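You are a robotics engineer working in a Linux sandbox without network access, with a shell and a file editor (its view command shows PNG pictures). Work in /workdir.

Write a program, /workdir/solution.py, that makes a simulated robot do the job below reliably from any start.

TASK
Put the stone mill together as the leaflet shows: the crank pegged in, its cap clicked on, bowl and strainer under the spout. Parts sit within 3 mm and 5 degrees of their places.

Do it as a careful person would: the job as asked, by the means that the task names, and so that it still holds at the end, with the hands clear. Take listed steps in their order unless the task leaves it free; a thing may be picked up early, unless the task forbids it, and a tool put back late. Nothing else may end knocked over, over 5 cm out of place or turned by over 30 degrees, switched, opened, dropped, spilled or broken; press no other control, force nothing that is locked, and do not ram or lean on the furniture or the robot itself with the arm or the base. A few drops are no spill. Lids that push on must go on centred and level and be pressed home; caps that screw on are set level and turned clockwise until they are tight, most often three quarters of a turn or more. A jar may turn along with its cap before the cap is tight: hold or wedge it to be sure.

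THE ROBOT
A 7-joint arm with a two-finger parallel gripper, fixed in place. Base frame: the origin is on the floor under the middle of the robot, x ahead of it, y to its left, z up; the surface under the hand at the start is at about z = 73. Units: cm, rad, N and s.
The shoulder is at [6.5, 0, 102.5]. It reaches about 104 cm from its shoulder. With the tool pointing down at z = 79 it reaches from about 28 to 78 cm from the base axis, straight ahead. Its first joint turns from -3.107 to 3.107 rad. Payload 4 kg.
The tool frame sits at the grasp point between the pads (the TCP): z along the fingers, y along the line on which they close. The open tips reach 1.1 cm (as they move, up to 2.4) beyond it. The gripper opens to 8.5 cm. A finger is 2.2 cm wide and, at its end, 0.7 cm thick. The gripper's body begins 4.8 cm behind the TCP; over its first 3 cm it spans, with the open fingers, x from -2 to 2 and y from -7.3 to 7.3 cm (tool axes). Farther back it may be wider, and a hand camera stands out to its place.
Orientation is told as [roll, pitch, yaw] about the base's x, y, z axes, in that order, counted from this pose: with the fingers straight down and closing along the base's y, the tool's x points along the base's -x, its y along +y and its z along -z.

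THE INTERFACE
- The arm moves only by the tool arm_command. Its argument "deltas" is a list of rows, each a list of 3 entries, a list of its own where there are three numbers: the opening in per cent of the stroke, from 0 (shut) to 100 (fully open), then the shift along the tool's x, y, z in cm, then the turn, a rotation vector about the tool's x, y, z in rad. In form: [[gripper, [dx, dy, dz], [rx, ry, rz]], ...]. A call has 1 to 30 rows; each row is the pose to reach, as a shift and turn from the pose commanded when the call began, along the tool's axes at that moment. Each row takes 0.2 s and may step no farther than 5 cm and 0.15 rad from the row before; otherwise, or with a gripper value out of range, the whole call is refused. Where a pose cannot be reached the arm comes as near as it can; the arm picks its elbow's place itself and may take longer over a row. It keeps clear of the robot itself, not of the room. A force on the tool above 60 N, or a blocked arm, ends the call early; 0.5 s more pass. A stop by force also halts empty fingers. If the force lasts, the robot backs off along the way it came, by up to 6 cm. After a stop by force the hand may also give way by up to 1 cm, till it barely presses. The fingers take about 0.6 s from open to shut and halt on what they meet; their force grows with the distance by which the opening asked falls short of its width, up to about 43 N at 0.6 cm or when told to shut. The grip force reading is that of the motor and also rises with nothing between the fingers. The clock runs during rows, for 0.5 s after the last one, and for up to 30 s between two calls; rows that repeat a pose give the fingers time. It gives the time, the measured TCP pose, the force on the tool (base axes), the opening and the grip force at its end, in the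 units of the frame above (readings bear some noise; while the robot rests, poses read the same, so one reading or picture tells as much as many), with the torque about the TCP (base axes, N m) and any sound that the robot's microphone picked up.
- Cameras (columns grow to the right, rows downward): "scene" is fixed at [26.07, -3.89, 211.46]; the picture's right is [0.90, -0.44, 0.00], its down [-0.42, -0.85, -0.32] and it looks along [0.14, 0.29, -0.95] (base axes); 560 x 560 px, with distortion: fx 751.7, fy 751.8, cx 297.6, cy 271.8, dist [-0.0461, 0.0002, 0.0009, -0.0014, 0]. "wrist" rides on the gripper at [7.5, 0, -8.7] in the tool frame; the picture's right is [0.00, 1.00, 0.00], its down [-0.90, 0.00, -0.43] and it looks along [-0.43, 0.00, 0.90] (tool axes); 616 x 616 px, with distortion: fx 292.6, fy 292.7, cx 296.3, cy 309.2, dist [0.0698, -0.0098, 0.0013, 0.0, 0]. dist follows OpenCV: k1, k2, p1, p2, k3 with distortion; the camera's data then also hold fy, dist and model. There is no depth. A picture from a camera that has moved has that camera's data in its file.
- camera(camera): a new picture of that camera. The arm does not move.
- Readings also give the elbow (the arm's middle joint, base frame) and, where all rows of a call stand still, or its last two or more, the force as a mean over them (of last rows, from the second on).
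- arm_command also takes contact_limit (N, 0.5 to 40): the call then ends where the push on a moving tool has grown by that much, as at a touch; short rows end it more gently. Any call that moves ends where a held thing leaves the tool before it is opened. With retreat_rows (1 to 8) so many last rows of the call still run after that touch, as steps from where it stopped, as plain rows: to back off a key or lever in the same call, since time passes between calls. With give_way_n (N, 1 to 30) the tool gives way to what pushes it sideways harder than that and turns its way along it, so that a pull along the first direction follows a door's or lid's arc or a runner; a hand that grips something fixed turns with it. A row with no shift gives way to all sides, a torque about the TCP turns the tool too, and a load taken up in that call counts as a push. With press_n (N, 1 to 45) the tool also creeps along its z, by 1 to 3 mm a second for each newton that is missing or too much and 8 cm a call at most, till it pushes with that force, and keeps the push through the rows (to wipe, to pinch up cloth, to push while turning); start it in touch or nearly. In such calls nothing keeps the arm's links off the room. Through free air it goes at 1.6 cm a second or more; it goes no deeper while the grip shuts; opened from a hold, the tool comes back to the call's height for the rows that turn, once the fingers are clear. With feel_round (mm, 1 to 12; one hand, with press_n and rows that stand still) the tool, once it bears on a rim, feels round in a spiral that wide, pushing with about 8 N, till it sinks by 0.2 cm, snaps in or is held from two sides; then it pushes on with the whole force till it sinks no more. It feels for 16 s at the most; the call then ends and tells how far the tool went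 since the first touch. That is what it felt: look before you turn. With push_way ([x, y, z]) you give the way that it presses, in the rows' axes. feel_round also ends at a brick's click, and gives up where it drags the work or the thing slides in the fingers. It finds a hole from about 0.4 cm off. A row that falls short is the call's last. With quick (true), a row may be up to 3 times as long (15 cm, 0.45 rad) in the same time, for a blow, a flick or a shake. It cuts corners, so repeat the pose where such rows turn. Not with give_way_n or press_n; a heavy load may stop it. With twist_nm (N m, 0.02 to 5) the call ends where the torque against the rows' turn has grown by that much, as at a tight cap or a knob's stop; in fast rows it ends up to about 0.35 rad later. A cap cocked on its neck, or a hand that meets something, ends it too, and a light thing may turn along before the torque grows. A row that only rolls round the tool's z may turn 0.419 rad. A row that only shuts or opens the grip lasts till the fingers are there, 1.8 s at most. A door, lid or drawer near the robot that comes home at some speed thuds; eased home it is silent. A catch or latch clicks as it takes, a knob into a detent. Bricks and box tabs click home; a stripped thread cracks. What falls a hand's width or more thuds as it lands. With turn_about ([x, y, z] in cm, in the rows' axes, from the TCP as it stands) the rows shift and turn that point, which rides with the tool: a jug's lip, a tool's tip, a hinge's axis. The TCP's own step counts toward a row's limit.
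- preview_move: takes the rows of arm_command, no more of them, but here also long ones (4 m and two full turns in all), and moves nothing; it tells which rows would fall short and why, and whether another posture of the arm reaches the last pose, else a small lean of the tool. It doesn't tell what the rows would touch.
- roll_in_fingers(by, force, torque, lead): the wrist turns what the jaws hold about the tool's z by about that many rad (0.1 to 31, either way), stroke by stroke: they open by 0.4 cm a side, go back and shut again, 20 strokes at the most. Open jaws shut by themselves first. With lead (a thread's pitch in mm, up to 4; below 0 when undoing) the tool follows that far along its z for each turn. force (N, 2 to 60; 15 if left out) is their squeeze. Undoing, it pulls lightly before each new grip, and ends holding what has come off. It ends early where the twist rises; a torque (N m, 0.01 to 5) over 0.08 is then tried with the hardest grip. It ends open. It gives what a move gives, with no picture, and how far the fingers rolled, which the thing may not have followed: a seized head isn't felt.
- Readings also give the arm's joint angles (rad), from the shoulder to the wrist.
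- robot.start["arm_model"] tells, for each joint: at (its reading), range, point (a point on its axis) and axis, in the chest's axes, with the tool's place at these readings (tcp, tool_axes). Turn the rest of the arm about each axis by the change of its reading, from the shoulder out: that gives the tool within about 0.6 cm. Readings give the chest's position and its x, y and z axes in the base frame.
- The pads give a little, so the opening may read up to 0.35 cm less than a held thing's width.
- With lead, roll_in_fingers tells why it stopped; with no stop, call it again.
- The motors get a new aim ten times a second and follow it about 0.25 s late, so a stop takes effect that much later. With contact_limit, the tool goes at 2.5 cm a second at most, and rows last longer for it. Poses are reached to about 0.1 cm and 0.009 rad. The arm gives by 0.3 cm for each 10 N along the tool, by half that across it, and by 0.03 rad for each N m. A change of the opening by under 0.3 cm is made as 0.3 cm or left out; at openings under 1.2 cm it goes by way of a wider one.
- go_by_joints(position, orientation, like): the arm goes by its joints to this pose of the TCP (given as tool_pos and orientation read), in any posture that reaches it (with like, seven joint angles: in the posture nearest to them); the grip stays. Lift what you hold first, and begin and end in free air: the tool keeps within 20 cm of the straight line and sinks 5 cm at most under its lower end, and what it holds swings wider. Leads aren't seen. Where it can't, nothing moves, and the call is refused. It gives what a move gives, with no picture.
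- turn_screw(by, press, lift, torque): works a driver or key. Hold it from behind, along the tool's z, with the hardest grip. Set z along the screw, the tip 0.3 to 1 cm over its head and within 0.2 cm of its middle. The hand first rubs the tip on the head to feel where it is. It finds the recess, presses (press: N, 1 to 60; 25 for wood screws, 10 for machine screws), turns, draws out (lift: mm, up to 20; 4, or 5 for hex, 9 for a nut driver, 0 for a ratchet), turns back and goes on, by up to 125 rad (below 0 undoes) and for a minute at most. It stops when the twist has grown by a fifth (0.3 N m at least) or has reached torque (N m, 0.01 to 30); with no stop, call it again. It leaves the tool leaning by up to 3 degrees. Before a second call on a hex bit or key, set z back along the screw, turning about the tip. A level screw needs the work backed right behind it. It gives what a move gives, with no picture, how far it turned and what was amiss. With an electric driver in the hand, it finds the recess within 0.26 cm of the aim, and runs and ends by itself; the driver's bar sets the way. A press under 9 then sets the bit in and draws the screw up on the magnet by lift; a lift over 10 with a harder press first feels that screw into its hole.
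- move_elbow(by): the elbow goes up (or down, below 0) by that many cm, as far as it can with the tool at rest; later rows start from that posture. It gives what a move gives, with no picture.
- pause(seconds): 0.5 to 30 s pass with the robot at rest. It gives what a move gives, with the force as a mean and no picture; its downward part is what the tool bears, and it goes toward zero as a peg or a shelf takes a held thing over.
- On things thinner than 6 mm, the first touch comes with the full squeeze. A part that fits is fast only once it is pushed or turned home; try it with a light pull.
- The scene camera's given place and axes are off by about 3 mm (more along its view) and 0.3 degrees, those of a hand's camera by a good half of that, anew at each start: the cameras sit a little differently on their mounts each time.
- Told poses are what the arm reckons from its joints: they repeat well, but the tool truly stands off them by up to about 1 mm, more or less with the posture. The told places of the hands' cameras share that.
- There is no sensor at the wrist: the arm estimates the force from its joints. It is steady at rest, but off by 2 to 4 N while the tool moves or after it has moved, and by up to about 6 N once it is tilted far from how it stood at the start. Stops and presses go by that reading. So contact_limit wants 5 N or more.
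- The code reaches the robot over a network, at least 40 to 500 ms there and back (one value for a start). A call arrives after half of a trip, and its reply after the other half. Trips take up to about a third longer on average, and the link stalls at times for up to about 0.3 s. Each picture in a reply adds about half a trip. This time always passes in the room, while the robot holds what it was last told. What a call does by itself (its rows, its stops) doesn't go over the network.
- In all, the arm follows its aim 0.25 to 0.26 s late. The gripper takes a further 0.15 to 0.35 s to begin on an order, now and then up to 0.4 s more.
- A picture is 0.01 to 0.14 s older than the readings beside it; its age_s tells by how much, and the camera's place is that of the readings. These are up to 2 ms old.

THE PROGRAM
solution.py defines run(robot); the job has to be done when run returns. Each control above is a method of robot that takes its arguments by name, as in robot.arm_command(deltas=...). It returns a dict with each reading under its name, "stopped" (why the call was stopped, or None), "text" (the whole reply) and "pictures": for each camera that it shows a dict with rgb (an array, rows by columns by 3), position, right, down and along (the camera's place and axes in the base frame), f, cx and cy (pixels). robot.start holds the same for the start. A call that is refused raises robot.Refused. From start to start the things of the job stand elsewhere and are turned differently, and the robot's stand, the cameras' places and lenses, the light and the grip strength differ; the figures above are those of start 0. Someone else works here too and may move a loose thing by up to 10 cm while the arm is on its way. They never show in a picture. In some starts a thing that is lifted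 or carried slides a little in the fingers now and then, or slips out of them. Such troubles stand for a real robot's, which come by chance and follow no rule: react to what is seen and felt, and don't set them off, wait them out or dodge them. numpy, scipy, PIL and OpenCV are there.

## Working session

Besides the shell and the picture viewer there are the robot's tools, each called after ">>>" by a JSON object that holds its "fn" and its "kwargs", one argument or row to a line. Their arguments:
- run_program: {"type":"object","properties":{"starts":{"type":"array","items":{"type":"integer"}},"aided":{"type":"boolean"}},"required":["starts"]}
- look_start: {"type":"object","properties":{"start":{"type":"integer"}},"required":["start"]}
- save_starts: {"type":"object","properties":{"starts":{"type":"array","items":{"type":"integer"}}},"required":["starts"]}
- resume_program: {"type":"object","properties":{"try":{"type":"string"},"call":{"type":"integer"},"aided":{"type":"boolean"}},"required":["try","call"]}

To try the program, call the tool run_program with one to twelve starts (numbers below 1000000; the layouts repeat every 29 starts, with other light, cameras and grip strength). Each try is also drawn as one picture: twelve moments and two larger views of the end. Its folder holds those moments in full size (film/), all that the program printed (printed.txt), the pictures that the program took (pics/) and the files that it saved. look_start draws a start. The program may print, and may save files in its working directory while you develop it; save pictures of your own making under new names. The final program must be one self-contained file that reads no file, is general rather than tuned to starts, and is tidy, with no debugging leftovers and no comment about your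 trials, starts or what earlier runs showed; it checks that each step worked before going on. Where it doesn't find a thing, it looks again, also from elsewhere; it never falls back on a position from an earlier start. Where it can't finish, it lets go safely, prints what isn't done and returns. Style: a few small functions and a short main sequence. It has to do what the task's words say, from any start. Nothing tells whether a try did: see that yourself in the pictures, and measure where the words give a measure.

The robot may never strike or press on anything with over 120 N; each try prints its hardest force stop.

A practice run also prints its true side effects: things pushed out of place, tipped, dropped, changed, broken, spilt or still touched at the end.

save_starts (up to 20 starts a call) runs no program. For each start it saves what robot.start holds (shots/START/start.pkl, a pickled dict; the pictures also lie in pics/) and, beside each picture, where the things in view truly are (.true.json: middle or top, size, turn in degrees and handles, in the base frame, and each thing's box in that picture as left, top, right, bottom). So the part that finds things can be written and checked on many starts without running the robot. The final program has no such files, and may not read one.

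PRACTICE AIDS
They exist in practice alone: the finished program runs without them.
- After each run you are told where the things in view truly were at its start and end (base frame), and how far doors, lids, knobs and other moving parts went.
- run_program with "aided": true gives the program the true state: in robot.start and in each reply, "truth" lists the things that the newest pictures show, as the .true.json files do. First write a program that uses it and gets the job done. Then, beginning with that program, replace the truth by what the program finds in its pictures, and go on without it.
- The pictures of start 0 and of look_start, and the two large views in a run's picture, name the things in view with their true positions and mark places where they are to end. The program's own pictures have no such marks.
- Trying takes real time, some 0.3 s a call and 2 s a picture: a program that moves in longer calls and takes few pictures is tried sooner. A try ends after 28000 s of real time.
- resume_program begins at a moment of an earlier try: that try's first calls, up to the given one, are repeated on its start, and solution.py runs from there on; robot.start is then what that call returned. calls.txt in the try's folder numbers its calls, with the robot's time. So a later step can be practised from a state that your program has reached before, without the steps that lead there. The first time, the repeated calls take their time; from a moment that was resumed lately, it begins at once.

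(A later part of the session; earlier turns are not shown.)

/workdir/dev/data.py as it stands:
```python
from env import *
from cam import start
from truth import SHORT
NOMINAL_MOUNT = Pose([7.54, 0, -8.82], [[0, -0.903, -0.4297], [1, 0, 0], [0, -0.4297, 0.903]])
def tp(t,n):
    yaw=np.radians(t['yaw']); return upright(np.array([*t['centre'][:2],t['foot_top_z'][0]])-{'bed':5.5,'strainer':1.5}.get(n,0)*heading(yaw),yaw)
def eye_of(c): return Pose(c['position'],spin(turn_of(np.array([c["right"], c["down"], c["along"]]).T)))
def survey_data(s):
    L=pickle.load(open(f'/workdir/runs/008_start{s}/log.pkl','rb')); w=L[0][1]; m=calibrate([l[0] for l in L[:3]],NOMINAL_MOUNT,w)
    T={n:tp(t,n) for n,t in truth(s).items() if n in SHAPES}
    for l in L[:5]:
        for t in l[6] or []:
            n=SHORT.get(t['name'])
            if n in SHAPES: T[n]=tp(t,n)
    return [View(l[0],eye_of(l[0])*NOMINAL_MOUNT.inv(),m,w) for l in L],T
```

```bash
cd /workdir && cat src/e_bench.py
```

```text
# ---------------------------------------------------------------- what stands where

CELL, CORNER, CELLS = 0.25, np.array([-50.0, -80.0]), 720
MARGINS = (0.25, 0.75, 2.0)
LEDGE_HEIGHT, LEDGE_WIDTH = TABLE + 33, 8.0


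def map_at(grid, points):
    cells = ((points[..., :2] - CORNER) / CELL).astype(int).clip(0, CELLS - 1)
    return grid[cells[..., 0], cells[..., 1]]


class Relief:
    """A height map of things, and copies in which they are widened by each of the MARGINS."""

    def __init__(self, ground, solids):
        self.heights = ground.copy()
        for solid, pose in solids:
            cells = ((pose(solid.points)[:, :2] - CORNER) / CELL).astype(int).clip(0, CELLS - 1)
            (i0, j0), (i1, j1) = cells.min(0), cells.max(0) + 1
            feet = np.dstack([*((np.mgrid[i0:i1, j0:j1] + 0.5) * CELL + CORNER[:, None, None]),
                              np.zeros((i1 - i0, j1 - j0))])
            enter, leave = solid.stretch(pose.inv()(feet), pose.R[2])
            patch = self.heights[i0:i1, j0:j1]
            np.maximum(patch, np.where(enter < leave, leave, TABLE), out=patch)
        self.widened = [cv2.dilate(self.heights, cv2.getStructuringElement(
            cv2.MORPH_ELLIPSE, (int(2 * margin / CELL) + 1,) * 2)) for margin in MARGINS]

    def sunk(self, points, margin):
        """How deep the deepest of these points is in the widened things."""
        return (map_at(self.widened[MARGINS.index(margin)], points) - points[..., 2]).max(-1)

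    def gaps(self, level):
        """A map of the distance to the nearest thing that rises over this level; it is below 0 within one."""
        free = self.heights < level
        return (ndimage.distance_transform_edt(free) - ndimage.distance_transform_edt(~free)) * CELL


class Bench:
    """The table and the poses of the things, as last seen.

    site: the bed's pose, as seen from several sides. lost: the things that have to be found again.
    alarms: how often each was missed in passing. decoys: the poses in which each seemed to be but was not.
    """

    def __init__(self):
        self.poses, self.mounted, self.lost = {}, {"bed"}, set()
        self.alarms, self.decoys = Counter(), defaultdict(list)
        self.site, self.table, self.half_length, self.azimuth = Pose(), Pose(), np.inf, 0.0
        self.ground = np.full((CELLS, CELLS), TABLE, np.float32)

    def solids(self, without=None):
        return [(solid, pose) for name, pose in self.poses.items() if name != without
                for solid in SHAPES[name].solids]

    def relief(self, without=None, floor=TABLE):
        return Relief(self.ground.clip(floor), self.solids(without))

    def inboard(self, points):
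        """How far points are from the table's ends, where walls and ledges may be."""
        return self.half_length - abs(self.table.inv()(points)[..., 1])

    def depth(self, points):
        """How far points are from the table's front edge and ends."""
        return np.minimum(self.inboard(points), self.table.inv()(points)[..., 0])

    def fouls_wall(self, points):
        return (self.inboard(points) < np.where(points[..., 2] > LEDGE_HEIGHT, LEDGE_WIDTH, 1.5)).any()

    def misled(self, name, pose):
        """How often a thing was looked for in vain near this pose."""
        return sum(np.linalg.norm(pose(middle(name)) - decoy(middle(name))) < 2 for decoy in self.decoys[name])

    def to_do(self):
        return [part for part in PARTS if part.name not in self.mounted]

    def place_of(self, part):
        """Where a part belongs. The stone makes up for the crank's play, the strainer for half of the bowl's."""
        bed, place = self.poses["bed"], self.poses[part.parent] * part.place
        if part.name == "stone" and "spindle" in self.mounted:
            x, y, _ = self.poses["stone"].inv()(self.poses["spindle"].p)
            return place * upright([0, 0, 0], -y / x)
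        if part.name == "strainer":
            return upright((place.p + bed(PART["bowl"].place(part.place.p))) / 2, bed.yaw)
        return place

    def move(self, name, pose):
        """Notes a thing's new pose; what is mounted on it or stuck in it goes along."""
        riders = [part.name for part in PARTS if part.parent == name and part.name in self.mounted]
        if name == "block":
            riders = [rider for rider, home in HOMES.items()
                      if np.linalg.norm(self.poses[rider].p - self.poses[name](home.p)) < 1]
        for rider in riders:
            self.move(rider, pose * self.poses[name].inv() * self.poses[rider])
        self.poses[name] = Pose(pose.p, spin(turn_of(pose.R)))


def table_grid(spacing, centre=SHOULDER, radius=105):
    steps = np.arange(-radius, radius, spacing)
    offsets = np.stack(np.meshgrid(steps, steps), -1).reshape(-1, 2)
    offsets = offsets[np.linalg.norm(offsets, axis=1) < radius]
    return np.c_[centre[:2] + offsets, np.full(len(offsets), TABLE)]


def find_table(views):
    """A frame in the middle of the table's front edge, x pointing across it, and half the length seen."""
    grid, green = table_grid(0.7), False
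    for view in views:
        chance, shown = lookup(cv2.erode(view.chances["table"], np.ones((5, 5))), view.project(grid))
        green = green | (shown & (chance > 0.7))
    points = grid[green]
    points = points[KDTree(points).query_ball_point(points, 3, return_length=True) > 20]
    yaw = max(around(720), key=lambda a: ((points - SHOULDER) @ heading(a)).min())
    local = upright([0, 0, 0], -yaw)(points)
    low, high = local.min(0), local.max(0)
    return upright([0, 0, 0], yaw) * Pose([low[0], (low[1] + high[1]) / 2, TABLE]), (high[1] - low[1]) / 2


def map_clutter(bench, views):
    """A height map of whatever else hides the table. It is taken to rise steeply from its near side."""
    cells = np.mgrid[0:160, -200:200].transpose(1, 2, 0) / 2
    points = bench.table(np.dstack([cells, np.zeros(cells.shape[:2])]))
    free = hidden = card = False
    for view in views:
        known = np.zeros(view.rgb.shape[:2], np.uint8)
        for solid, pose in bench.solids() + view.blinds:
            cv2.fillConvexPoly(known, cv2.convexHull(view.project(pose(solid.points)).astype(np.int32)), 1)
        pixels, known = view.project(points), cv2.dilate(known, np.ones((9, 9)))
        flat, shown = lookup(view.chances["table"] + view.chances["card"], pixels)
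        free |= shown & (flat > 0.7)
        card |= shown & (lookup(view.chances["card"], pixels)[0] > 0.5)
        hidden |= shown & (lookup(known, pixels)[0] == 0)
    hidden = ndimage.binary_opening(hidden & ~ndimage.binary_opening(free, iterations=2), iterations=3)
    heights = np.zeros(hidden.shape, np.float32)
    for row in range(1, len(heights)):
        heights[row] = hidden[row] * (ndimage.maximum_filter1d(heights[row - 1], 3) + 1).clip(2, 28)
    cells = np.mgrid[0:CELLS, 0:CELLS].transpose(1, 2, 0) * CELL + CORNER
    index = (bench.table.inv()(np.dstack([cells, np.zeros((CELLS, CELLS))]))[..., :2] * 2 + [0, 200]).T
    return TABLE + ndimage.map_coordinates(np.maximum(heights, np.float32(0.1) * card), index, order=0).T


# ---------------------------------------------------------------- finding things

ABSENT, FOUND, FAIR, LIKELY, CERTAIN = 0.15, 0.3, 0.45, 0.6, 0.85
SAMPLES = 24

Match = namedtuple("Match", "pose score")


@lru_cache(None)
def insides(solid):
    """Points all through a solid, clear of its surface."""
    shrink = max(0.7, 1 - 2 / solid.radius)
    return solid.middle + shrink * (spread(solid.filling(solid.radius / 7), 2 * SAMPLES) - solid.middle)


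@lru_cache(None)
def probes(name, rest):
    """For each colour of a resting thing: points that show it from above, and points just beside those."""
    solids, found = coloured(name, rest), []
    sky = rest.inv()(UP * 1e4)
    for colour in dict.fromkeys(solid.colour for solid in solids):
        inner, outer = [], []
        for solid in (s for s in solids if s.colour == colour):
            rim, normals = contour(solid.points, rest(solid.points)[:, :2] * 20)
            outer.append(rim + normals @ rest.R[:2] * (0.5 + 0.05 * solid.radius))
            inner.append(insides(solid))
        inner, outer = np.vstack(inner), np.vstack(outer)
        for solid in solids:
            if solid.colour == colour:
                outer = outer[~solid.hides(sky, outer - 30 * rest.R[2], 0.3)]
            else:
                inner = inner[~solid.hides(sky, inner, 0.0)]
        if len(inner):
            found.append((colour, rest(spread(inner, SAMPLES)), rest(spread(outer, SAMPLES))))
    return found


def unclaimed(view, colour, others):
    """Where the view shows this material outside of the things already known. On stone, steel shows by its gleam."""
    chance = view.chances[colour].copy()
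    if colour == "steel":
        chance = np.maximum(unclaimed(view, "grey", others), view.chances["gleam"])
    for solid, pose in others:
        if solid.colour == colour or (solid.colour, colour) == ("steel", "grey"):
            pixels = view.project(pose(solid.points)).astype(np.int32)
            cv2.fillConvexPoly(chance, cv2.convexHull(pixels), 0)
    return chance


def share(view, chance, points):
    """The mean chance over each row of points; less if few of them are in the picture."""
    values, shown = lookup(chance, view.project(points))
    return (values * shown).sum(-1) / np.maximum(shown.sum(-1), 0.6 * shown.shape[-1])


def guesses(views, name, rest, spots, others):
    """The poses in which a thing's colours agree best with the pictures, each with the views that show it best."""
    size = np.ptp(corners(name), axis=0).max()
    turns = [upright([0, 0, 0], yaw) for yaw in directions(name, rest, 36 if size > 12.5 else 16)]
    maps = [{colour: unclaimed(view, colour, others) for colour, _, _ in probes(name, rest)} for view in views]
    turned = [(colour, np.array([turn(inner) for turn in turns]), np.array([turn(outer) for turn in turns]))
              for colour, inner, outer in probes(name, rest)]

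    def contrast(which, spots, count):
        return np.array([sum(share(view, chance[colour], spots[:, None] + inner[which, :count])
                             - share(view, chance[colour], spots[:, None] + outer[which, :count])
                             for colour, inner, outer in turned) for view, chance in zip(views, maps)])

    def agreed(scores):
        return np.sort(scores, 0)[-2:].mean(0)

    hearts = spots[:, None] + rest(middle(name)) + ring(size / 12, 0, count=5)
    spots = spots[agreed([share(view, sum(chance.values()), hearts) for view, chance in zip(views, maps)]) > 0.2]
    which, spots = np.repeat(np.arange(len(turns)), len(spots)), np.tile(spots, (len(turns), 1))
    for count, keep in ((6, 3000), (SAMPLES, 200)):
        scores = contrast(which, spots, count)
        best = np.argsort(-agreed(scores))[:keep]
        which, spots, scores = which[best], spots[best], scores[:, best]
    kept = []
    for index, spot, score in zip(which, spots, scores.T):
        pose = turns[index] * rest + spot
        if len(kept) < 4 and all(apart(name, pose, other) > 1 + size / 8 for other, _ in kept):
            kept.append((pose, [views[v] for v in np.argsort(-score)[:3]]))
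    return kept


def apart(name, a, b):
    """How far two poses of a thing differ at its ends."""
    ends = corners(name)[::7] * (UP if name in ROUND else 1)
    return np.linalg.norm(a(ends) - b(ends), axis=1).max()


def colour_match(views, name, pose, others):
    """How well a thing's colours fill its outline and end there, from 0 to 1."""
    shape, within, beyond = SHAPES[name], {}, []
    known = others + [(solid, pose) for solid in shape.solids]
    for view in views:
        points, normals, colours = outline(view, shape, pose, others)
        chances = {**view.chances, "steel": unclaimed(view, "steel", others)} if name == "pin" else view.chances
        grazing = abs(unit(view.eye.p - pose.p) @ pose.R[:, 2]) < 0.5
        solids = [solid for solid in coloured(name, pose) if not (grazing and solid.colour == "dark")]
        for solid in solids:
            inner = pose(insides(solid))
            inner = inner[view.sees(inner, others + [(s, pose) for s in shape.solids if s.colour != solid.colour])]
            within.setdefault(solid, []).extend(lookup(chances[solid.colour], view.project(inner))[0])
        for colour in set(colours) & {solid.colour for solid in solids}:
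            pixels, outward = view.project(pose(points))[colours == colour], normals[colours == colour]
            within.setdefault("rim", []).extend(lookup(chances[colour], pixels - 2 * outward)[0])
            beyond.extend(lookup(unclaimed(view, colour, known), pixels + 3 * outward)[0])
    shares = [np.log(np.mean(values) + 0.02) for values in within.values() if len(values) > 8]
    return float(np.clip(1.3 * np.exp(np.mean(shares)) - np.mean(beyond), 0, 1)) if shares and beyond else 0.0


def loose_slack(name, pose, shift, lift, tilt, yaw):
    """Slack for a thing that rests somewhere: it may be off, tilted or turned about its middle."""
    arm = pose.p - pose(middle(name))
    return ([np.r_[move, 0, 0, 0] for move in (shift * X, shift * Y, lift * UP)]
            + [np.r_[np.cross(turn, arm), turn] for turn in (tilt * X, tilt * Y, yaw * UP)])


def judge(views, name, pose, others, slack, reaches=(8, 5, 3, 2, 2)):
    """Fits a thing near this pose. Returns the pose and how well edges and colour agree, from 0 to 1."""
    pose, support = fit(views, SHAPES[name], pose, slack, others, reaches)
    return Match(pose, support * colour_match(views, name, pose, others))


def best_of(matches):
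    return max(matches, key=lambda match: match.score, default=Match(None, 0.0))


def first_or_best(matches, enough):
    """The first match if it is good enough, which spares working out the others."""
    first = next(matches)
    return first if first.score > enough else best_of([first, *matches])


def lookalikes(name, pose):
    """The pose, and another that is easily taken for it."""
    if name == "crank":
        return [pose, pose * Pose().turned(np.pi * UP, middle(name))]
    if name == "cap" and abs(pose.R[2, 2]) > 0.9:
        return [pose, pose * Pose().turned(np.pi * X, middle(name))]
    if name == "hopper" and 0.05 < pose.tilt < 0.6:
        return [pose, pose.turned(np.cross(pose.R[:, 2], UP), pose(4.3 * UP))]
    return [pose]


def in_sight(view, name, pose, others):
    """The share of a thing that the view shows."""
    return view.sees(pose(np.vstack([insides(solid) for solid in SHAPES[name].solids])), others).mean()


def refit(bench, views, name, pose, shift):
    """Fits a loose thing that is within about this shift of the pose. Little of it in sight counts against it."""
    others, reaches = bench.solids(without=name), (4 + 6 * shift, 3 + 3 * shift, 4, 2, 2)
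    tilt = 0.06 if name == "hopper" else 0.1 / np.ptp(corners(name), axis=0).max()
    matches = [judge(views, name, each, others, loose_slack(name, each, shift, 0.12, tilt, 0.15), reaches)
               for each in lookalikes(name, pose)]
    # A cap with its hole up also fits when taken as upright, so a sight of the hole weighs more.
    hole_up = [name == "cap" and match.pose.tilt > 3 for match in matches]
    pose, score = matches[np.argmax([match.score * (1 + 0.6 * up) for match, up in zip(matches, hole_up)])]
    return Match(pose, score * min(1, 2.5 * max(in_sight(view, name, pose, others) for view in views)))


def detect(bench, views, name, near=SHOULDER, radius=90, standing=False):
    """The likeliest pose of a loose thing in these views, standing or in any way that it can rest."""
    size, best = np.ptp(corners(name), axis=0), Match(None, 0.0)
    if name in HOMES and "block" in bench.poses:
        best = refit(bench, views, name, bench.poses["block"] * HOMES[name], 0.1)
    if name == "bed" and name in bench.poses:
        best = refit(bench, views, name, bench.poses[name], 0.3)
    if best.score > FAIR:
        return best
    spacing = np.clip(np.sort(size)[1] / 6, 0.3, 2)
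    spots = table_grid(spacing, near, radius)
    spots = spots[(bench.depth(spots) > 0) & (map_at(cv2.dilate(bench.ground, np.ones((17, 17))), spots) < TABLE + 5)]
    spots[:, 2] = map_at(bench.relief(without=name).heights, spots) if size.max() < 9 else TABLE
    for rest in resting_poses(name)[:1 if standing else None]:
        if best.score > LIKELY:
            spots = spots[np.linalg.norm(spots - best.pose.p, axis=1) < size.max()]
        matches = [refit(bench, shown, name, pose, spacing)
                   for pose, shown in guesses(views, name, rest, spots, bench.solids(without=name))]
        found = best_of(match._replace(score=match.score * 0.7 ** bench.misled(name, match.pose)) for match in matches)
        best = found if found.score > best.score + 0.03 else best
        if best.score > CERTAIN:
            break
    return best


def detect_all(bench, views, least):
    """Notes the things that match this well and returns the others' names. Each one found helps with the rest."""
    for name in 2 * THINGS:
        if name not in bench.poses and (name not in HOMES or "block" in bench.poses):
            match = detect(bench, views, name, standing=least > FOUND)
            if match.score > least:
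                bench.poses[name] = match.pose
    return [name for name in THINGS if name not in bench.poses]


def take_stock(bench, views, but=None):
    """Notes as lost the loose things that these views should show close by in their old places, and do not."""
    for name in set(THINGS) - (bench.mounted - {"bed"}) - {but}:
        pose, others = bench.poses[name], bench.solids(without=name)
        shown = [view for view in views if np.linalg.norm((view.eye.p - pose.p)[:2]) < 30
                 and in_sight(view, name, pose, others) > (0.3 if name == "bed" else 0.7)]
        slack = loose_slack(name, pose, 0.4, 0.12, 0.02, 0.1)
        if shown and bench.alarms[name] < 2 and fit(shown, SHAPES[name], pose, slack, others)[1] < 0.5:
            bench.lost.add(name)
            bench.alarms[name] += 1
```

```bash
cd /workdir && cat src/g_steps.py
```

```text
# ---------------------------------------------------------------- looking round

BED_TOP = TABLE + 12  # The empty hand travels over this level, as things may have been moved.


def travel(arm, bench, goal, name=None):
    """Goes to the goal over everything, with the named part in the fingers if there is one."""
    points = list(gripper_points(round(arm.width if arm.held else arm.opening, 1)))
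    if arm.held:
        points.append(arm.held(corners(name)[::3]))
    relief = bench.relief(without=name) if arm.held else bench.relief(floor=BED_TOP)
    if not arm.follow(route(bench, relief, arm.pose, goal, np.vstack(points), 1.2 if name == "stone" else 3.0)):
        raise Trouble("the arm was stopped on its way")
    arm.raise_elbow()


def clear_of(relief, tool, margin, room):
    """The tool pose, raised till the open hand has this much room over everything."""
    return within_reach(tool + UP * max(0, relief.sunk(tool(np.vstack(gripper_points(OPEN))), margin) + room))


def overhead(arm, bench, azimuth, radius, z):
    """The tool pose in which the wrist camera looks straight down from about this place."""
    spot = SHOULDER * X + np.clip(radius, 32, 72) * heading(min(azimuth, MAST_AZIMUTH)) + UP * z
    along = bench.table.R @ Y * np.sign(bench.table.inv()(spot)[1])
    spot -= along * max(0, 17 - bench.inboard(spot))
    tool = hand([0, 0, 0], to_polar(Pose(spot))[1], np.radians(25))
    return clear_of(bench.relief(), tool + (spot - tool(arm.mount.p)), 2.0, 5)


def look_from(arm, bench, places, name=None):
    views = []
    for place in places:
        travel(arm, bench, overhead(arm, bench, *place), name)
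        views.append(arm.look())
    return views


def untwist(arm, bench):
    """Eases a wrist that is bent to its end, and swings a flipped one back, high over the middle of the table."""
    if arm.reply["joint angles"][5] > 2.02:
        radius, azimuth, z, _, _, twist = to_polar(arm.pose)
        arm.line(from_polar(radius, azimuth, z + 5, 0, 0, twist), contact_limit=12)
    for radius, lean in ((46, 0.8), (48, 0.6), (50, 0.8)):
        if arm.twisted():
            azimuth = min(bench.azimuth, MAST_AZIMUTH - 0.5)
            with suppress(Trouble, arm.robot.Refused):
                travel(arm, bench, from_polar(radius, azimuth, TABLE + 37, 0, -lean, to_polar(arm.pose)[5]))
            if arm.pose.p[2] > TABLE + 33:
                with suppress(arm.robot.Refused):
                    arm.swing(from_polar(radius, azimuth, TABLE + 37, 0, -lean, 0))


def survey_places(bench, round_number):
    """Camera places over the whole work area; they differ from round to round."""
    turn, out = 0.2 * np.sin(2 * round_number), 6 * (round_number % 3)
    return [(bench.azimuth + turn + aside, radius + out, 117) for aside, radius in
            ((0, 36), (0.5, 36), (-0.6, 36), (-0.35, 58), (0.3, 58))]


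def places_round(point):
    radius, azimuth = to_polar(Pose(point))[:2]
    azimuth = min(azimuth, MAST_AZIMUTH - 8 / radius)
    return [(azimuth + aside / radius, radius + out, TABLE + 37) for aside, out in ((-8, -10), (0, 2), (8, -10))]


def shots_from(arm, bench, places):
    """A picture and the tool's pose at each of these places, or as near to it as the arm gets."""
    for place in places:
        with suppress(Trouble):
            travel(arm, bench, overhead(arm, bench, *place))
        yield arm.picture(), arm.pose


def survey(arm, bench):
    """Finds the table, the wrist camera's true place and every thing of the job."""
    def viewed(shots):
        return [View(picture, tool, arm.mount, arm.width) for picture, tool in shots]

    eye = eye_of(arm.robot.start["pictures"]["scene"])
    bench.azimuth = to_polar(eye * Pose(UP * (TABLE - eye.p[2]) / eye.R[2, 2]))[1] + 0.1
    places = survey_places(bench, 0)
    if (excess := to_polar(arm.pose)[1] - MAST_AZIMUTH + 0.2) > 0:
        arm.follow([arm.pose.turned(-UP * angle, SHOULDER) for angle in np.linspace(0, excess, 14)])
    with suppress(arm.robot.Refused):
        arm.swing(overhead(arm, bench, *places[0]))
    shots = list(shots_from(arm, bench, places[:3]))
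    arm.mount = calibrate([picture for picture, _ in shots], arm.mount, arm.width)
    views = viewed(shots)
    bench.table, bench.half_length = find_table(views)
    for number, least in enumerate((LIKELY, FAIR, FOUND, FOUND)):
        views += viewed(shots_from(arm, bench, survey_places(bench, number) if number else places[3:]))
        if not (missing := detect_all(bench, views, least)):
            break
    else:
        raise Failure("these were not found: " + ", ".join(missing))
    bench.site = bench.poses["bed"]
    bench.ground = map_clutter(bench, views)


def search(arm, bench, name, holding=None):
    """Finds a thing again: round where it last was, then ever more widely. Returns the views taken."""
    near, views = bench.poses[name](middle(name)), []
    for number, places in enumerate([places_round(near)] + [survey_places(bench, k) for k in range(3)]):
        views += look_from(arm, bench, places, holding)
        match = detect(bench, views, name, *((near, 22) if number == 0 else ()))
        if name in PART and PART[name].parent in bench.mounted:
            placed = in_place(bench, views, PART[name])
            match = placed if placed.score > max(match.score, FAIR) else match
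        if match.score > (LIKELY, FAIR, FOUND, FOUND)[number]:
            bench.move(name, match.pose)
            bench.site = match.pose if name == "bed" else bench.site
            bench.lost.discard(name)
            return views
    raise Failure(f"the {name} was not found again")


# ---------------------------------------------------------------- measuring at close range

# How far each part of the mill may be shifted and turned from its seat.
PLAY = {"bed": [0.15, 0.15, 0.06, 0.001, 0.001, 0.005], "stone": [0.12, 0.12, 0.005, 0.001, 0.001, 0.05],
        "crank": [0.15, 0.15, 0.02, 0.005, 0.005, 0.02], "spindle": [0.08, 0.08, 0.03, 0.01, 0.01, 0],
        "bush": [0.07, 0.07, 0.03, 0, 0, 0], "bowl": [0.15, 0.15, 0.03, 0, 0, 0]}


def measure_mill(bench, views, name):
    """Measures the bed and each part on it up to the named one. Tells whether that one was seen."""
    if name != "bed":
        measure_mill(bench, views, PART[name].parent)
    starts = [bench.site if name == "bed" else bench.place_of(PART[name])]
    if name == "stone":
        last, centred = bench.poses[name], starts[0].p
        starts = [upright(p, last.yaw) for p in ([*last.p[:2], centred[2]], centred)]
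    reaches = (4, 3, 2, 2) if name == "bed" else (8, 5, 3, 2, 2)
    match = best_of(judge(views, name, start, bench.solids(without=name), PLAY[name], reaches) for start in starts)
    if match.score > FOUND:
        bench.move(name, match.pose)
    return match.score > FOUND


def measure_held(arm, bench, view, part):
    """Measures how the part sits in the fingers, where it may have slid."""
    pads = view.tool(UP * (tip_reach(part.width) - 1))
    x, y, z = view.tool.R.T

    def attempt(shift, turn):
        pose = (view.tool * arm.held).turned(turn * y, pads) + shift
        slack = [np.r_[move, 0, 0, 0] for move in (0.15 * x, 0.05 * y, 0.15 * z)]
        slack += [np.r_[np.cross(axis, pose.p - pads), axis] for axis in (0.01 * x, 0.04 * y, 0.01 * z)]
        return judge([view], part.name, pose, bench.solids(without=part.name), slack)

    match = attempt(0 * z, 0)
    if match.score < LIKELY:
        slid = best_of(attempt(along * z + across * x, turn) for along, across, turn in
                       ((0.5, 0, 0), (1, 0, 0), (-0.5, 0, 0), (0, 0.5, 0), (0, -0.5, 0),
                        (0, 0, 0.15), (0, 0, -0.15), (0.3, 0, 0.3), (0.3, 0, -0.3)))
        match = slid if slid.score > 1.2 * match.score + 0.05 else match
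    if match.score > ABSENT:
        arm.held = view.tool.inv() * match.pose
    bench.poses[part.name] = view.tool * arm.held
    return match.score > ABSENT


def bush_is_empty(bench, views):
    """Whether bronze shows where the pin would hide it."""
    axis = bench.place_of(PART["pin"])(UP * np.linspace(2.6, 4.2, 17)[:, None])
    return any(np.sort(lookup(view.chances["bronze"], view.project(axis))[0])[-4] > 0.8 for view in views)


def in_place(bench, views, part):
    """Fits a part in its place, which it may fall short of."""
    measure_mill(bench, views, part.parent)
    place = bench.place_of(part)
    if part.name == "pin" and bush_is_empty(bench, views):
        return Match(place, 0.0)
    if part.name == "stone":
        place = upright(place.p, bench.poses["stone"].yaw)
    way = place.R @ part.way
    slack = [np.r_[move, 0, 0, 0] for move in (0.08 * X, 0.08 * Y, 0.04 * UP, 0.3 * way)]
    slack += [np.r_[0, 0, 0, turn] for turn in (0.01 * X, 0.01 * Y, 0.03 * UP)]
    return first_or_best((judge(views, part.name, place + shift, bench.solids(without=part.name), slack)
                          for shift in [0 * way, -0.6 * way, *ring(0.2, 0, count=4)]), CERTAIN)


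def misfit(bench, part):
    """How far a part is short of its place, beside it, and tilted or turned from it."""
    place = bench.place_of(part)
    off = place.inv() * turned_like(part.name, bench.poses[part.name], place)
    return -off.p @ part.way, np.linalg.norm(np.cross(off.p, part.way)), np.linalg.norm(turn_of(off.R))


def entered(bench, part):
    short, beside, _ = misfit(bench, part)
    return short < part.depth - 0.3 and beside < 0.4 and bench.poses[part.name].R[2, 2] ** 2 > 0.98


def seated(arm, bench, part):
    if part.name == "cap":
        return arm.clicked
    short, beside, angle = misfit(bench, part)
    return short < (0.18 if part.name == "crank" else 0.28) and beside < 0.3 and angle < 0.075


def review(arm, bench):
    """Looks at the mill from three sides, and strikes off the parts that have left their places."""
    views = look_from(arm, bench, places_round(bench.poses["bed"](5 * X)))
    for name, later in UNSECURED.items():
        if name in bench.mounted and later not in bench.mounted:
            match = in_place(bench, views, PART[name])
            bench.move(name, match.pose)
            if match.score < ABSENT:
                bench.lost.add(name)
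            if name in bench.lost or not seated(arm, bench, PART[name]):
                bench.mounted.remove(name)


# ---------------------------------------------------------------- handling parts

def make_plan(bench, part):
    relief = bench.relief(without=part.name)
    plan = plan_mounting(bench, relief, part)
    if part.name == "stone" and not entered(bench, part):
        lifting = overload(plan.pose * plan.grasp) + 1 if plan.pose else np.inf
        if lifting > DRAGGING + 1:
            plan = cheapest([plan._replace(cost=lifting), plan_hooking(bench, relief, part)])
    elif plan.cost == np.inf and part.waist:
        plan = plan_righting(bench, relief, part)
    if plan.cost == np.inf and not entered(bench, part):
        plan = plan_sliding(bench, relief, part)
    if plan.cost == np.inf:
        raise Trouble("the fingers cannot get at it")
    return plan


def over(plan, name, room):
    """The plan's grasp, raised till the finger tips are this far above the part."""
    tool = plan.pose * plan.grasp
    tips = tool(gripper_points(round(plan.width, 1))[0])[:, 2].min()
    return within_reach(tool + UP * (plan.pose(corners(name))[:, 2].max() + room - tips))


def hover(arm, bench, plan, name):
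    """Brings the open hand close over a part and returns its view. From higher up it first checks the things around."""
    low = clear_of(bench.relief(), over(plan, name, 2.5), 0.75, 1)
    travel(arm, bench, clear_of(bench.relief(floor=BED_TOP), low, 0.75, CLEARANCE))
    view = arm.look()
    take_stock(bench, [view], but=name)
    if bench.lost:
        raise Trouble("these have been moved: " + ", ".join(bench.lost))
    if arm.pose.p[2] < low.p[2] + 1:
        return view
    if not arm.line(low, contact_limit=12):
        raise Trouble("the hand met something")
    return arm.look()


def approach(arm, bench, part):
    """Hovers over the part, measures it, and returns the plan for it as it lies."""
    for _ in range(3):
        plan = make_plan(bench, part)
        views = [hover(arm, bench, plan, part.name)]
        match = first_or_best((refit(bench, views, part.name, plan.pose + shift, 0.5)
                               for shift in [0 * UP, *ring(0.8, 0, count=6)]), LIKELY)
        if match.score < LIKELY:
            match = best_of([match, detect(bench, views, part.name, plan.pose(middle(part.name)), 3)])
        if match.score < FOUND:
            bench.decoys[part.name].append(plan.pose)
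            raise Trouble("it is not where it was")
        pose = bench.poses[part.name] = turned_like(part.name, match.pose, plan.pose)
        if apart(part.name, pose, plan.pose) < 0.8:
            return plan._replace(pose=pose)
    raise Trouble("it could not be measured")


def lower_onto(arm, plan, name, shift):
    """Brings the open fingers down round the part. Returns how far above the planned grasp they stopped.

    The stone's feed hole leaves the finger little room, so there it is also tried a little to each side.
    """
    arm.grip(opening_for(plan.width))
    for aside in (0, 0.14, -0.14, 0.28, -0.28) if name == "stone" else (0,):
        goal = plan.pose * plan.grasp * Pose(aside * X) + shift
        above = over(plan, name, 0.6) * Pose(aside * X) + shift
        if not arm.follow(between(arm.pose, above, 1.0) + between(above, goal, 0.4), contact_limit=10):
            arm.line(arm.pose + UP * 0.15)
        if (short := arm.pose.p[2] - goal.p[2]) < (1.0 if name == "stone" else 0.5):
            return short
    raise Trouble("the fingers met something")


def take(arm, bench, part, plan):
    """Grips the part. On the stone, the inner finger goes down the middle of the feed hole."""
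    goal, shift = plan.pose * plan.grasp, np.zeros(3)
    if part.name == "stone":
        shift = plan.pose.R @ X * np.sign(plan.grasp.p[0]) * ((opening_for(part.width) - part.width) / 2 - 0.13)
    goal += UP * lower_onto(arm, plan, part.name, shift)
    arm.opening = 0
    arm.line(goal)
    arm.grip(0)
    if abs(arm.width - plan.width) > 0.5:
        bench.decoys[part.name].append(plan.pose)
        raise Trouble("the fingers did not close on it")
    arm.held = Pose([*goal.p[:2], arm.pose.p[2]], goal.R).inv() * plan.pose


def release(arm, bench, part):
    """Opens the fingers a little, lifts them off the part, and then opens them wide."""
    if arm.held:
        bench.move(part.name, arm.pose * arm.held)
    arm.grip(arm.width + (0.4 if part.name == "stone" else 1.4))
    arm.line(clear_of(bench.relief(without=part.name), arm.pose + UP * 5, 0.75, 1))
    arm.grip(OPEN)


def slide(arm, bench, part, plan):
    """Draws a part over the table, with open fingers hooked behind it or with shut ones pressed on it."""
    lower_onto(arm, plan, part.name, 0 * UP)
    if plan.width:
        arm.line(arm.pose + (plan.shift + 1.4 * unit(plan.shift)), 0.4, contact_limit=30)
        arm.line(arm.pose + -unit(plan.shift))
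    else:
        arm.press(-UP, 8)
        arm.press(-UP, 20 if part.name == "stone" else 8, between(arm.pose, arm.pose + plan.shift, 0.4))
        arm.line(arm.pose + UP, 0.3)
    bench.poses[part.name] = plan.pose + plan.shift
    release(arm, bench, part)


def set_down(arm, bench, part, target):
    travel(arm, bench, target * arm.held.inv() + UP * 2, part.name)
    measure_held(arm, bench, arm.look(), part)
    goal = target * arm.held.inv()
    arm.line(goal + UP * 0.5)
    arm.line(goal + UP * -0.25, 0.1, contact_limit=5)
    release(arm, bench, part)
    bench.poses[part.name] = target


def standing_off(bench, part, gap):
    """The shift from a part's place to where it is this far from going in. Bowl and strainer clear the spout."""
    outward = bench.poses["bed"].R @ X * (2 + gap) * (part.name in DISHES)
    return outward - bench.poses[part.parent].R @ part.way * (part.depth + gap)


def carry_to_mill(arm, bench, part):
    """Brings the held part near its place. Tells whether the mill is seen where it was."""
    place = best_place(bench, bench.relief(without=part.name), part, arm.held.inv())
    if not place.pose:
        raise Trouble("it cannot go in as it is held")
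    gap = 4 if part.name == "cap" else 2
    travel(arm, bench, place.pose * arm.held.inv() + standing_off(bench, part, gap), part.name)
    bench.poses[part.name] = arm.pose * arm.held
    return measure_mill(bench, [arm.look()], "bed")


def aim(arm, bench, part):
    """Measures the held part and the mill. Returns the tool pose at which the part is in its place."""
    view = arm.look()
    if not measure_held(arm, bench, view, part):
        raise Trouble("it is not in the fingers as it should be")
    measure_mill(bench, [view], part.parent)
    pose, place = bench.poses[part.name], bench.place_of(part)
    if part.name in ROUND + ("stone",):
        place = place * upright([0, 0, 0], (place.inv() * pose).yaw)
    return (place * SAG.inv() if part.name == "crank" else place) * arm.held.inv()


def push_in(arm, bench, part, goal):
    """Pushes the held part toward its place and tells whether it got there. The crank is rocked so as not to jam."""
    way = bench.poses[part.parent].R @ part.way
    arm.line(goal + way * 0.3, 0.15, contact_limit=5 if part.name in DISHES else 8)
    short = (goal.p - arm.pose.p) @ way
    if part.name == "crank" and short < part.depth - 0.5:
        crank = arm.pose * arm.held
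        arm.press(way, 12, [arm.pose.turned(0.03 * np.sin(2 * phase) * crank.R @ Y, crank([2.5, 0, 1]))
                            for phase in np.linspace(0, 2 * np.pi, 17)])
    elif short > 0.3 and part.name not in DISHES + ("cap",):
        arm.press(way, 12)
    measure_held(arm, bench, arm.look(), part)
    return misfit(bench, part)[0] < 0.45 or seated(arm, bench, part)


def steer_stone(arm, bench):
    """Turns and shifts the held stone on its pin till it is centred, with its socket away from the spout.

    It is swayed to and fro meanwhile, so that friction does not hold it back.
    """
    for _ in range(3):
        bench.move("stone", arm.pose * arm.held)
        measure_mill(bench, [arm.look()], "stone")
        pose, place = bench.poses["stone"], bench.place_of(PART["stone"])
        arm.held = arm.pose.inv() * pose
        angle, shift = free_turn(bench, arm.pose, arm.width, wrap(place.yaw - pose.yaw)), (place.p - pose.p) * (X + Y)
        if abs(angle) < 0.01 and np.linalg.norm(shift) < 0.08:
            return
        turns = np.r_[np.linspace(0, angle, int(abs(angle) / 0.07) + 2), angle + 0.04 * np.sin(around(12)), angle]
        arm.follow([arm.pose.turned(UP * turn, pose.p) + shift for turn in turns])


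def click_cap(arm):
    """Presses the cap ever harder until it is heard to snap on, or the crank gives way. Then eases off."""
    start = arm.pose
    for force in (13, 17, 22, 28):
        if not arm.clicked and start.p[2] - arm.pose.p[2] < 0.8:
            arm.press(-UP, force)
    arm.press(-UP, 3)


def insert(arm, bench, part):
    """Carries the held part to the mill and puts it in. Where it meets a rim, it is tried a little to each side."""
    if not carry_to_mill(arm, bench, part):
        measure_mill(bench, search(arm, bench, "bed", part.name), part.parent)
        carry_to_mill(arm, bench, part)
    for ahead, aside in 0.13 * np.array([(0, 0), (1, 0), (-1, 0), (0, 1), (0, -1), (2, 0), (-2, 0)]):
        for _ in range(4):
            before, goal = arm.pose, aim(arm, bench, part)
            arm.line(within_reach(goal + standing_off(bench, part, 0.5)))
            if np.linalg.norm(arm.pose.p - before.p) < 0.2:
                break
        way = bench.poses[part.parent].R @ part.way
        goal += ahead * np.cross(way, goal.R @ Y) + aside * goal.R @ Y
        arm.line(goal + way * -(part.depth + 0.4))
        if push_in(arm, bench, part, goal):
            return
        arm.line(goal + way * -(part.depth + 1.4), 0.5)
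    raise Trouble("it does not go in")


def handle(arm, bench, part):
    """Does the next thing that brings a part nearer to its place."""
    plan = approach(arm, bench, part)
    if plan.shift is not None:
        return slide(arm, bench, part, plan)
    take(arm, bench, part, plan)
    if plan.target:
        return set_down(arm, bench, part, plan.target)
    if entered(bench, part):
        push_in(arm, bench, part, aim(arm, bench, part))
    else:
        arm.line(within_reach(arm.pose + UP * 2.5), 0.6)
        insert(arm, bench, part)
    if part.name == "stone":
        steer_stone(arm, bench)
    if part.name == "cap":
        click_cap(arm)
    release(arm, bench, part)
    match = in_place(bench, [arm.look()], part)
    if match.score < FOUND:
        raise Trouble("it is not in its place")
    bench.poses[part.name] = match.pose


def let_go(arm, bench, part):
    """Frees the hand; a part that is not yet on the mill is first set down, in an open place if that can be."""
    if arm.held:
        bench.poses[part.name] = arm.pose * arm.held
    if arm.held and not arm.slipped() and not entered(bench, part):
        relief = bench.relief(without=part.name)
        holding = [Plan(0, None, arm.held.inv(), arm.width)]
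        plan = cheapest(ways_down(bench, relief, holding, resting_poses(part.name)[:1],
                                  free_spots(bench, relief, arm.pose.p)))
        with suppress(Trouble, arm.robot.Refused):
            if plan.target:
                return set_down(arm, bench, part, plan.target)
            arm.line(arm.pose + UP * (TABLE + 2 - arm.pose.p[2]), contact_limit=5)
    release(arm, bench, part)


def centre_stone(arm, bench):
    """Work on the crank shifts and turns the stone within its play. This sets it right again."""
    for _ in range(3):
        with suppress(Trouble):
            measure_mill(bench, look_from(arm, bench, places_round(bench.poses["bed"](-3 * X))), "crank")
            _, beside, angle = misfit(bench, STONE_BY_RIM)
            if beside < 0.12 and angle < 0.014:
                return
            crank = bench.poses["bed"].inv() * bench.poses["crank"]
            travel(arm, bench, over(make_plan(bench, STONE_BY_RIM), "stone", 2.5))
            measure_mill(bench, [arm.look()], "stone")
            bench.move("crank", bench.poses["bed"] * crank)
            take(arm, bench, STONE_BY_RIM, make_plan(bench, STONE_BY_RIM))
            steer_stone(arm, bench)
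        release(arm, bench, STONE_BY_RIM)


# ---------------------------------------------------------------- the job

MOST_STEPS = 20


def advance(arm, bench, part):
    """Does the next step for this part: finding again what is lost, or handling it."""
    untwist(arm, bench)
    arm.clicked &= part.name == "cap"
    if arm.clicked:
        bench.lost.discard("cap")
    if bench.lost:
        name = min(bench.lost, key=THINGS.index)
        take_stock(bench, search(arm, bench, name), but=name)
        if not bench.lost and len(bench.mounted) > 1:
            review(arm, bench)
        return
    if not seated(arm, bench, part):
        handle(arm, bench, part)
    if seated(arm, bench, part):
        bench.mounted.add(part.name)
        if part.name == "cap":
            centre_stone(arm, bench)
        if not bench.to_do():
            review(arm, bench)


def assemble(arm, bench):
    """Mounts the parts in their order. After a trouble the hand is freed and the part is looked for anew."""
    steps = Counter()
    while bench.to_do():
        part = bench.to_do()[0]
        steps[part.name] += 1
        if steps[part.name] > MOST_STEPS:
            raise Failure(f"the {part.name} could not be put in its place")
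        try:
            advance(arm, bench, part)
        except (Trouble, arm.robot.Refused) as trouble:
            print(f"{part.name}: {trouble}")
            let_go(arm, bench, part)
            bench.lost.add(part.name)


def run(robot):
    arm, bench = Arm(robot), Bench()
    try:
        survey(arm, bench)
        assemble(arm, bench)
        print("The mill is put together.")
    except (Failure, robot.Refused) as failure:
        if arm.held:
            let_go(arm, bench, bench.to_do()[0])
        print(f"Stopped, as {failure}. Not done: {', '.join(part.name for part in bench.to_do())}.")
```

```bash
cd /workdir && cat dev/t33.py; ls runs | tail -20; cat dev/logged.py
```

```text
from data import *
import re
for run in sys.argv[1:]:
    D=pickle.load(open(f'/workdir/runs/{run}/looks.pkl','rb')); L=D['looks']
    TR={}
    for x in open(f'/workdir/runs/{run}/trace.txt'):
        TR[round(float(x.split()[1]),1)]=np.array(re.findall(r'\[([-\d. ]+)\]',x)[0].split(),float)
    d=[];w=[]
    for l in L:
        k=min(TR,key=lambda t:abs(t-l['t'])); tool=Pose(*l['tool']); w.append(tool.p-TR[k]); d.append(w[-1]@tool.R)
    d=np.array(d); w=np.array(w)
    print(run,'tool frame mean',np.median(d,0),'sd',d.std(0),' world mean',np.median(w,0),'sd',w.std(0))
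    if run==sys.argv[1]: print(d[:25])
038_start86
038_start87
038_start91
038_start93
038_start94
039_start100
039_start101
039_start102
039_start103
039_start104
039_start105
039_start106
039_start107
039_start108
039_start109
039_start110
039_start111
040_start84
040_start91
resume.py


import time as _time
SHORT={'mill bed':'bed','bronze bush':'bush','pivot pin':'pin','upper millstone':'stone','crank arm':'crank','locking peg':'peg','crank spindle':'spindle','crank grip':'grip','bean hopper':'hopper','soy milk bowl':'bowl','strainer':'strainer','spindle cap':'cap','peg block':'block'}
LIMIT=1100; TRACE=[]; LOG=[]; IMS=[]; TRUE={}; ARM=[]; VIEWS=[]
def note(*a): LOG.append('%5.0f '%(ARM[0].reply['time_s'] if ARM else 0)+' '.join(('%.2f'%x if isinstance(x,float) else str(x)) for x in a))
def terr(n,pose):
    t=TRUE.get(n)
    if not t or pose is None: return ''
    return 'err %s tilt %d'%(pose(middle(n))-t['centre'],t['tilt'])+(' yaw %.0f'%np.degrees(wrap(pose.yaw-np.radians(t['yaw']))) if n not in ROUND else '')
KNOWN=('time_s','tool_pos','orientation','ft_force','ft_torque','grip_width','gripper_force','joint angles','elbow','chest position','chest axes',"joints allow a turn about the tool's z of",'truth','mean force','stops so far')
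_note=Arm.note
def anote(self,reply):
    ARM[:]=[self]; self.reply=reply
    odd=[re.sub(r'(\d\.\d\d)\d+',r'\1',l)[:150] for l in reply['text'].split('\n') if l and not l.startswith(KNOWN) and 'picture' not in l and '.png' not in l]
    odd=[l.replace('the force on the tool changed by as much as was asked','contact').split('; the commanded')[0] for l in odd]
    if odd and reply['time_s']>0: note('    !',odd,'F',np.array(reply['ft_force']),'z %.1f'%reply['tool_pos'][2],'w',reply['grip_width'])
    TRACE.append('%d %.1f %s F %s T %s w %.2f %s'%(len(TRACE),reply['time_s'],np.array(reply['tool_pos']),np.array(reply['ft_force']),np.array(reply['ft_torque']),reply['grip_width'],odd or '')+' q %s'%np.array(reply['joint angles']))
    if reply['time_s']>LIMIT: raise Failure('dev time limit')
    _note(self,reply)
Arm.note=anote
class Spy:
    def __init__(s,r): s.r=r
    def __getattr__(s,k): return getattr(s.r,k)
    def camera(s,**k):
        reply=s.r.camera(**k)
        for t in reply.get('truth') or []:
            if t['name'] in SHORT: TRUE[SHORT[t['name']]]=t
        return reply
def wrapfn(name,after):
    f=globals()[name]
    def g(*a,**k):
        r=f(*a,**k); after(r,*a,**k); return r
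    globals()[name]=g
def pic(view,n,pose,bench,label):
    if pose is not None: IMS.append(show(view,SHAPES[n],pose,220,bench.solids(without=n),'%s %s %.0f'%(label,n,ARM[0].reply['time_s'])))
LAST={}
wrapfn('judge',lambda r,views,n,*a,**k: LAST.__setitem__(n,max(r.score,LAST.get(n,0))))
def score(n): return 's%.2f'%LAST.pop(n,-1)
def nearest(views,pose): return min(views,key=lambda v:np.linalg.norm(v.project(pose.p)-[300,220]))
def a_detect(r,bench,views,n,*a,**k):
    LAST.clear()
    if r.score<.6 or len(views)!=5 or r.pose.tilt>.05: note('detect',n,r.pose,r.score,terr(n,r.pose)); r.pose and pic(nearest(views,r.pose),n,r.pose,bench,'det')
wrapfn('detect',a_detect)
def a_refit(r,bench,views,n,pose,shift):
    if not STOCK and len(views)==1 and shift==.5 and (r.score>.45 or LAST.get('v') is not views): LAST.clear(); LAST['v']=views; note('  hover',n,r.pose,r.score,'moved %.2f'%apart(n,pose,r.pose),terr(n,r.pose)); pic(views[0],n,r.pose,bench,'hov')
wrapfn('refit',a_refit)
STOCK=[]; _stock=take_stock
def take_stock(bench,views,but=None):
    STOCK.append(1); _stock(bench,views,but); STOCK.clear(); LAST.clear()
    if bench.lost: note('  stock: lost',[(n,terr(n,bench.poses[n])) for n in bench.lost])
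wrapfn('make_plan',lambda r,bench,part: note('plan',part.name,r.cost,'lean %.0f'%np.degrees(np.pi-(r.pose*r.grasp).tilt),'w',r.width,'target',r.target,'shift',r.shift,'q',np.array(ARM[0].reply['joint angles'])))
def a_take(r,arm,bench,part,plan): note('  took',part.name,'w',arm.width,'short %.2f'%(arm.pose.p-(plan.pose*plan.grasp).p)[2]); LAST['held']=arm.held
wrapfn('take',a_take)
def a_held(r,arm,bench,view,part):
    d=LAST.get('held',arm.held); LAST['held']=arm.held; n=part.name
    note('  held',n,score(n),'slid',arm.held(UP*part.tips)-d(UP*part.tips),np.degrees(turn_of(arm.held.R@d.R.T)).round(1),'misfit',np.array(misfit(bench,part)) if part.parent in bench.poses else '',terr(n,bench.poses[n])); pic(view,n,bench.poses[n],bench,'held')
wrapfn('measure_held',a_held)
MILL=[]
def a_mill(r,bench,view,n): MILL.append(n+' '+score(n)+(' '+terr(n,bench.poses[n]) if TRUE else ''))
wrapfn('measure_mill',a_mill)
_aim=aim
def aim(*a):
    try: return _aim(*a)
    finally: note('    mill',' | '.join(MILL)); MILL.clear()
wrapfn('push_in',lambda r,arm,bench,part,goal: note('  pushed',part.name,r,'left %.2f'%((goal.p-arm.pose.p)@bench.poses[part.parent].R@part.way),'F',np.array(arm.reply['ft_force'])))
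def a_place(r,bench,views,part):
    n=part.name; old=bench.poses[n]; bench.poses[n]=r.pose; note('  in_place',n,r.score,'misfit',np.array(misfit(bench,part)),terr(n,r.pose),' | '.join(MILL)); bench.poses[n]=old; MILL.clear(); LAST.clear(); pic(nearest(views,r.pose),n,r.pose,bench,'in')
wrapfn('in_place',a_place)
wrapfn('review',lambda r,arm,bench: note('  reviewed; to do',[p.name for p in bench.to_do()][:3],bench.lost))
wrapfn('click_cap',lambda r,arm: note('  clicked',arm.clicked))
_swing=Arm.swing
def aswing(self,goal):
    q=self.reply['joint angles']
    try: _swing(self,goal)
    except Exception as e: note('  swing refused',str(e)[:200]); raise
    note('  swing',np.array(q),np.array(self.reply['joint angles']))
Arm.swing=aswing
_raise=Arm.raise_elbow
def araise(self):
    q=self.reply['joint angles']; p=self.pose; _raise(self)
    if q is not self.reply['joint angles']: note('  elbow',np.array(q),np.array(self.reply['joint angles']),self.pose.p-p.p)
Arm.raise_elbow=araise
def rel():
    if not TRUE: return ''
    b=TRUE['bed']; y=np.radians(b['yaw']); o=upright(np.array(b['centre'])-5.5*heading(y),y).inv()
    return 'true %s y%.0f pin t%d'%(o(TRUE['stone']['centre'])[:2],np.degrees(wrap(np.radians(TRUE['stone']['yaw'])-y)),min(TRUE['pin']['tilt'],180-TRUE['pin']['tilt']))
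def a_steer(r,arm,bench): note('  steered',np.array(misfit(bench,PART['stone'])),rel(),' | '.join(MILL)); MILL.clear()
wrapfn('steer_stone',a_steer); wrapfn('centre_stone',a_steer)
import pickle as _pickle
BENCH=[]; LOOKS=[]
_binit=Bench.__init__
def binit(self): _binit(self); BENCH[:]=[self]
Bench.__init__=binit
def flat(p): return p and (p.p,p.R)
_picture=Arm.picture
def apicture(self):
    r=_picture(self); b=BENCH[0]
    LOOKS.append(dict(t=self.reply['time_s'],tool=flat(self.pose),width=self.width,held=flat(self.held),poses={n:flat(p) for n,p in b.poses.items()},seats=[p.name for p in PARTS if p.name in b.mounted],site=flat(b.site),true=dict(TRUE)))
    return r
Arm.picture=apicture
_print=print
def print(*a): note('##',*a); _print('%.0f'%ARM[0].reply['time_s'],*a)
_run=run
def run(robot):
    t0=_time.process_time()
    try: _run(Spy(robot))
    finally:
        note('cpu',_time.process_time()-t0)
        b=BENCH[0]; _pickle.dump(dict(looks=LOOKS,mount=flat(ARM[0].mount),table=flat(b.table),half=b.half_length,azimuth=b.azimuth,ground=b.ground.astype('f2'),poses={n:flat(p) for n,p in b.poses.items()}),open('looks.pkl','wb'))
        open('trace.txt','w').write('\n'.join(TRACE)+'\n')
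        open('log.txt','w').write('\n'.join(LOG)+'\n')
        for k in range(0,len(IMS),40): cv2.imwrite('dbg%d.png'%(k//40),tile(IMS[k:k+40],8))
```

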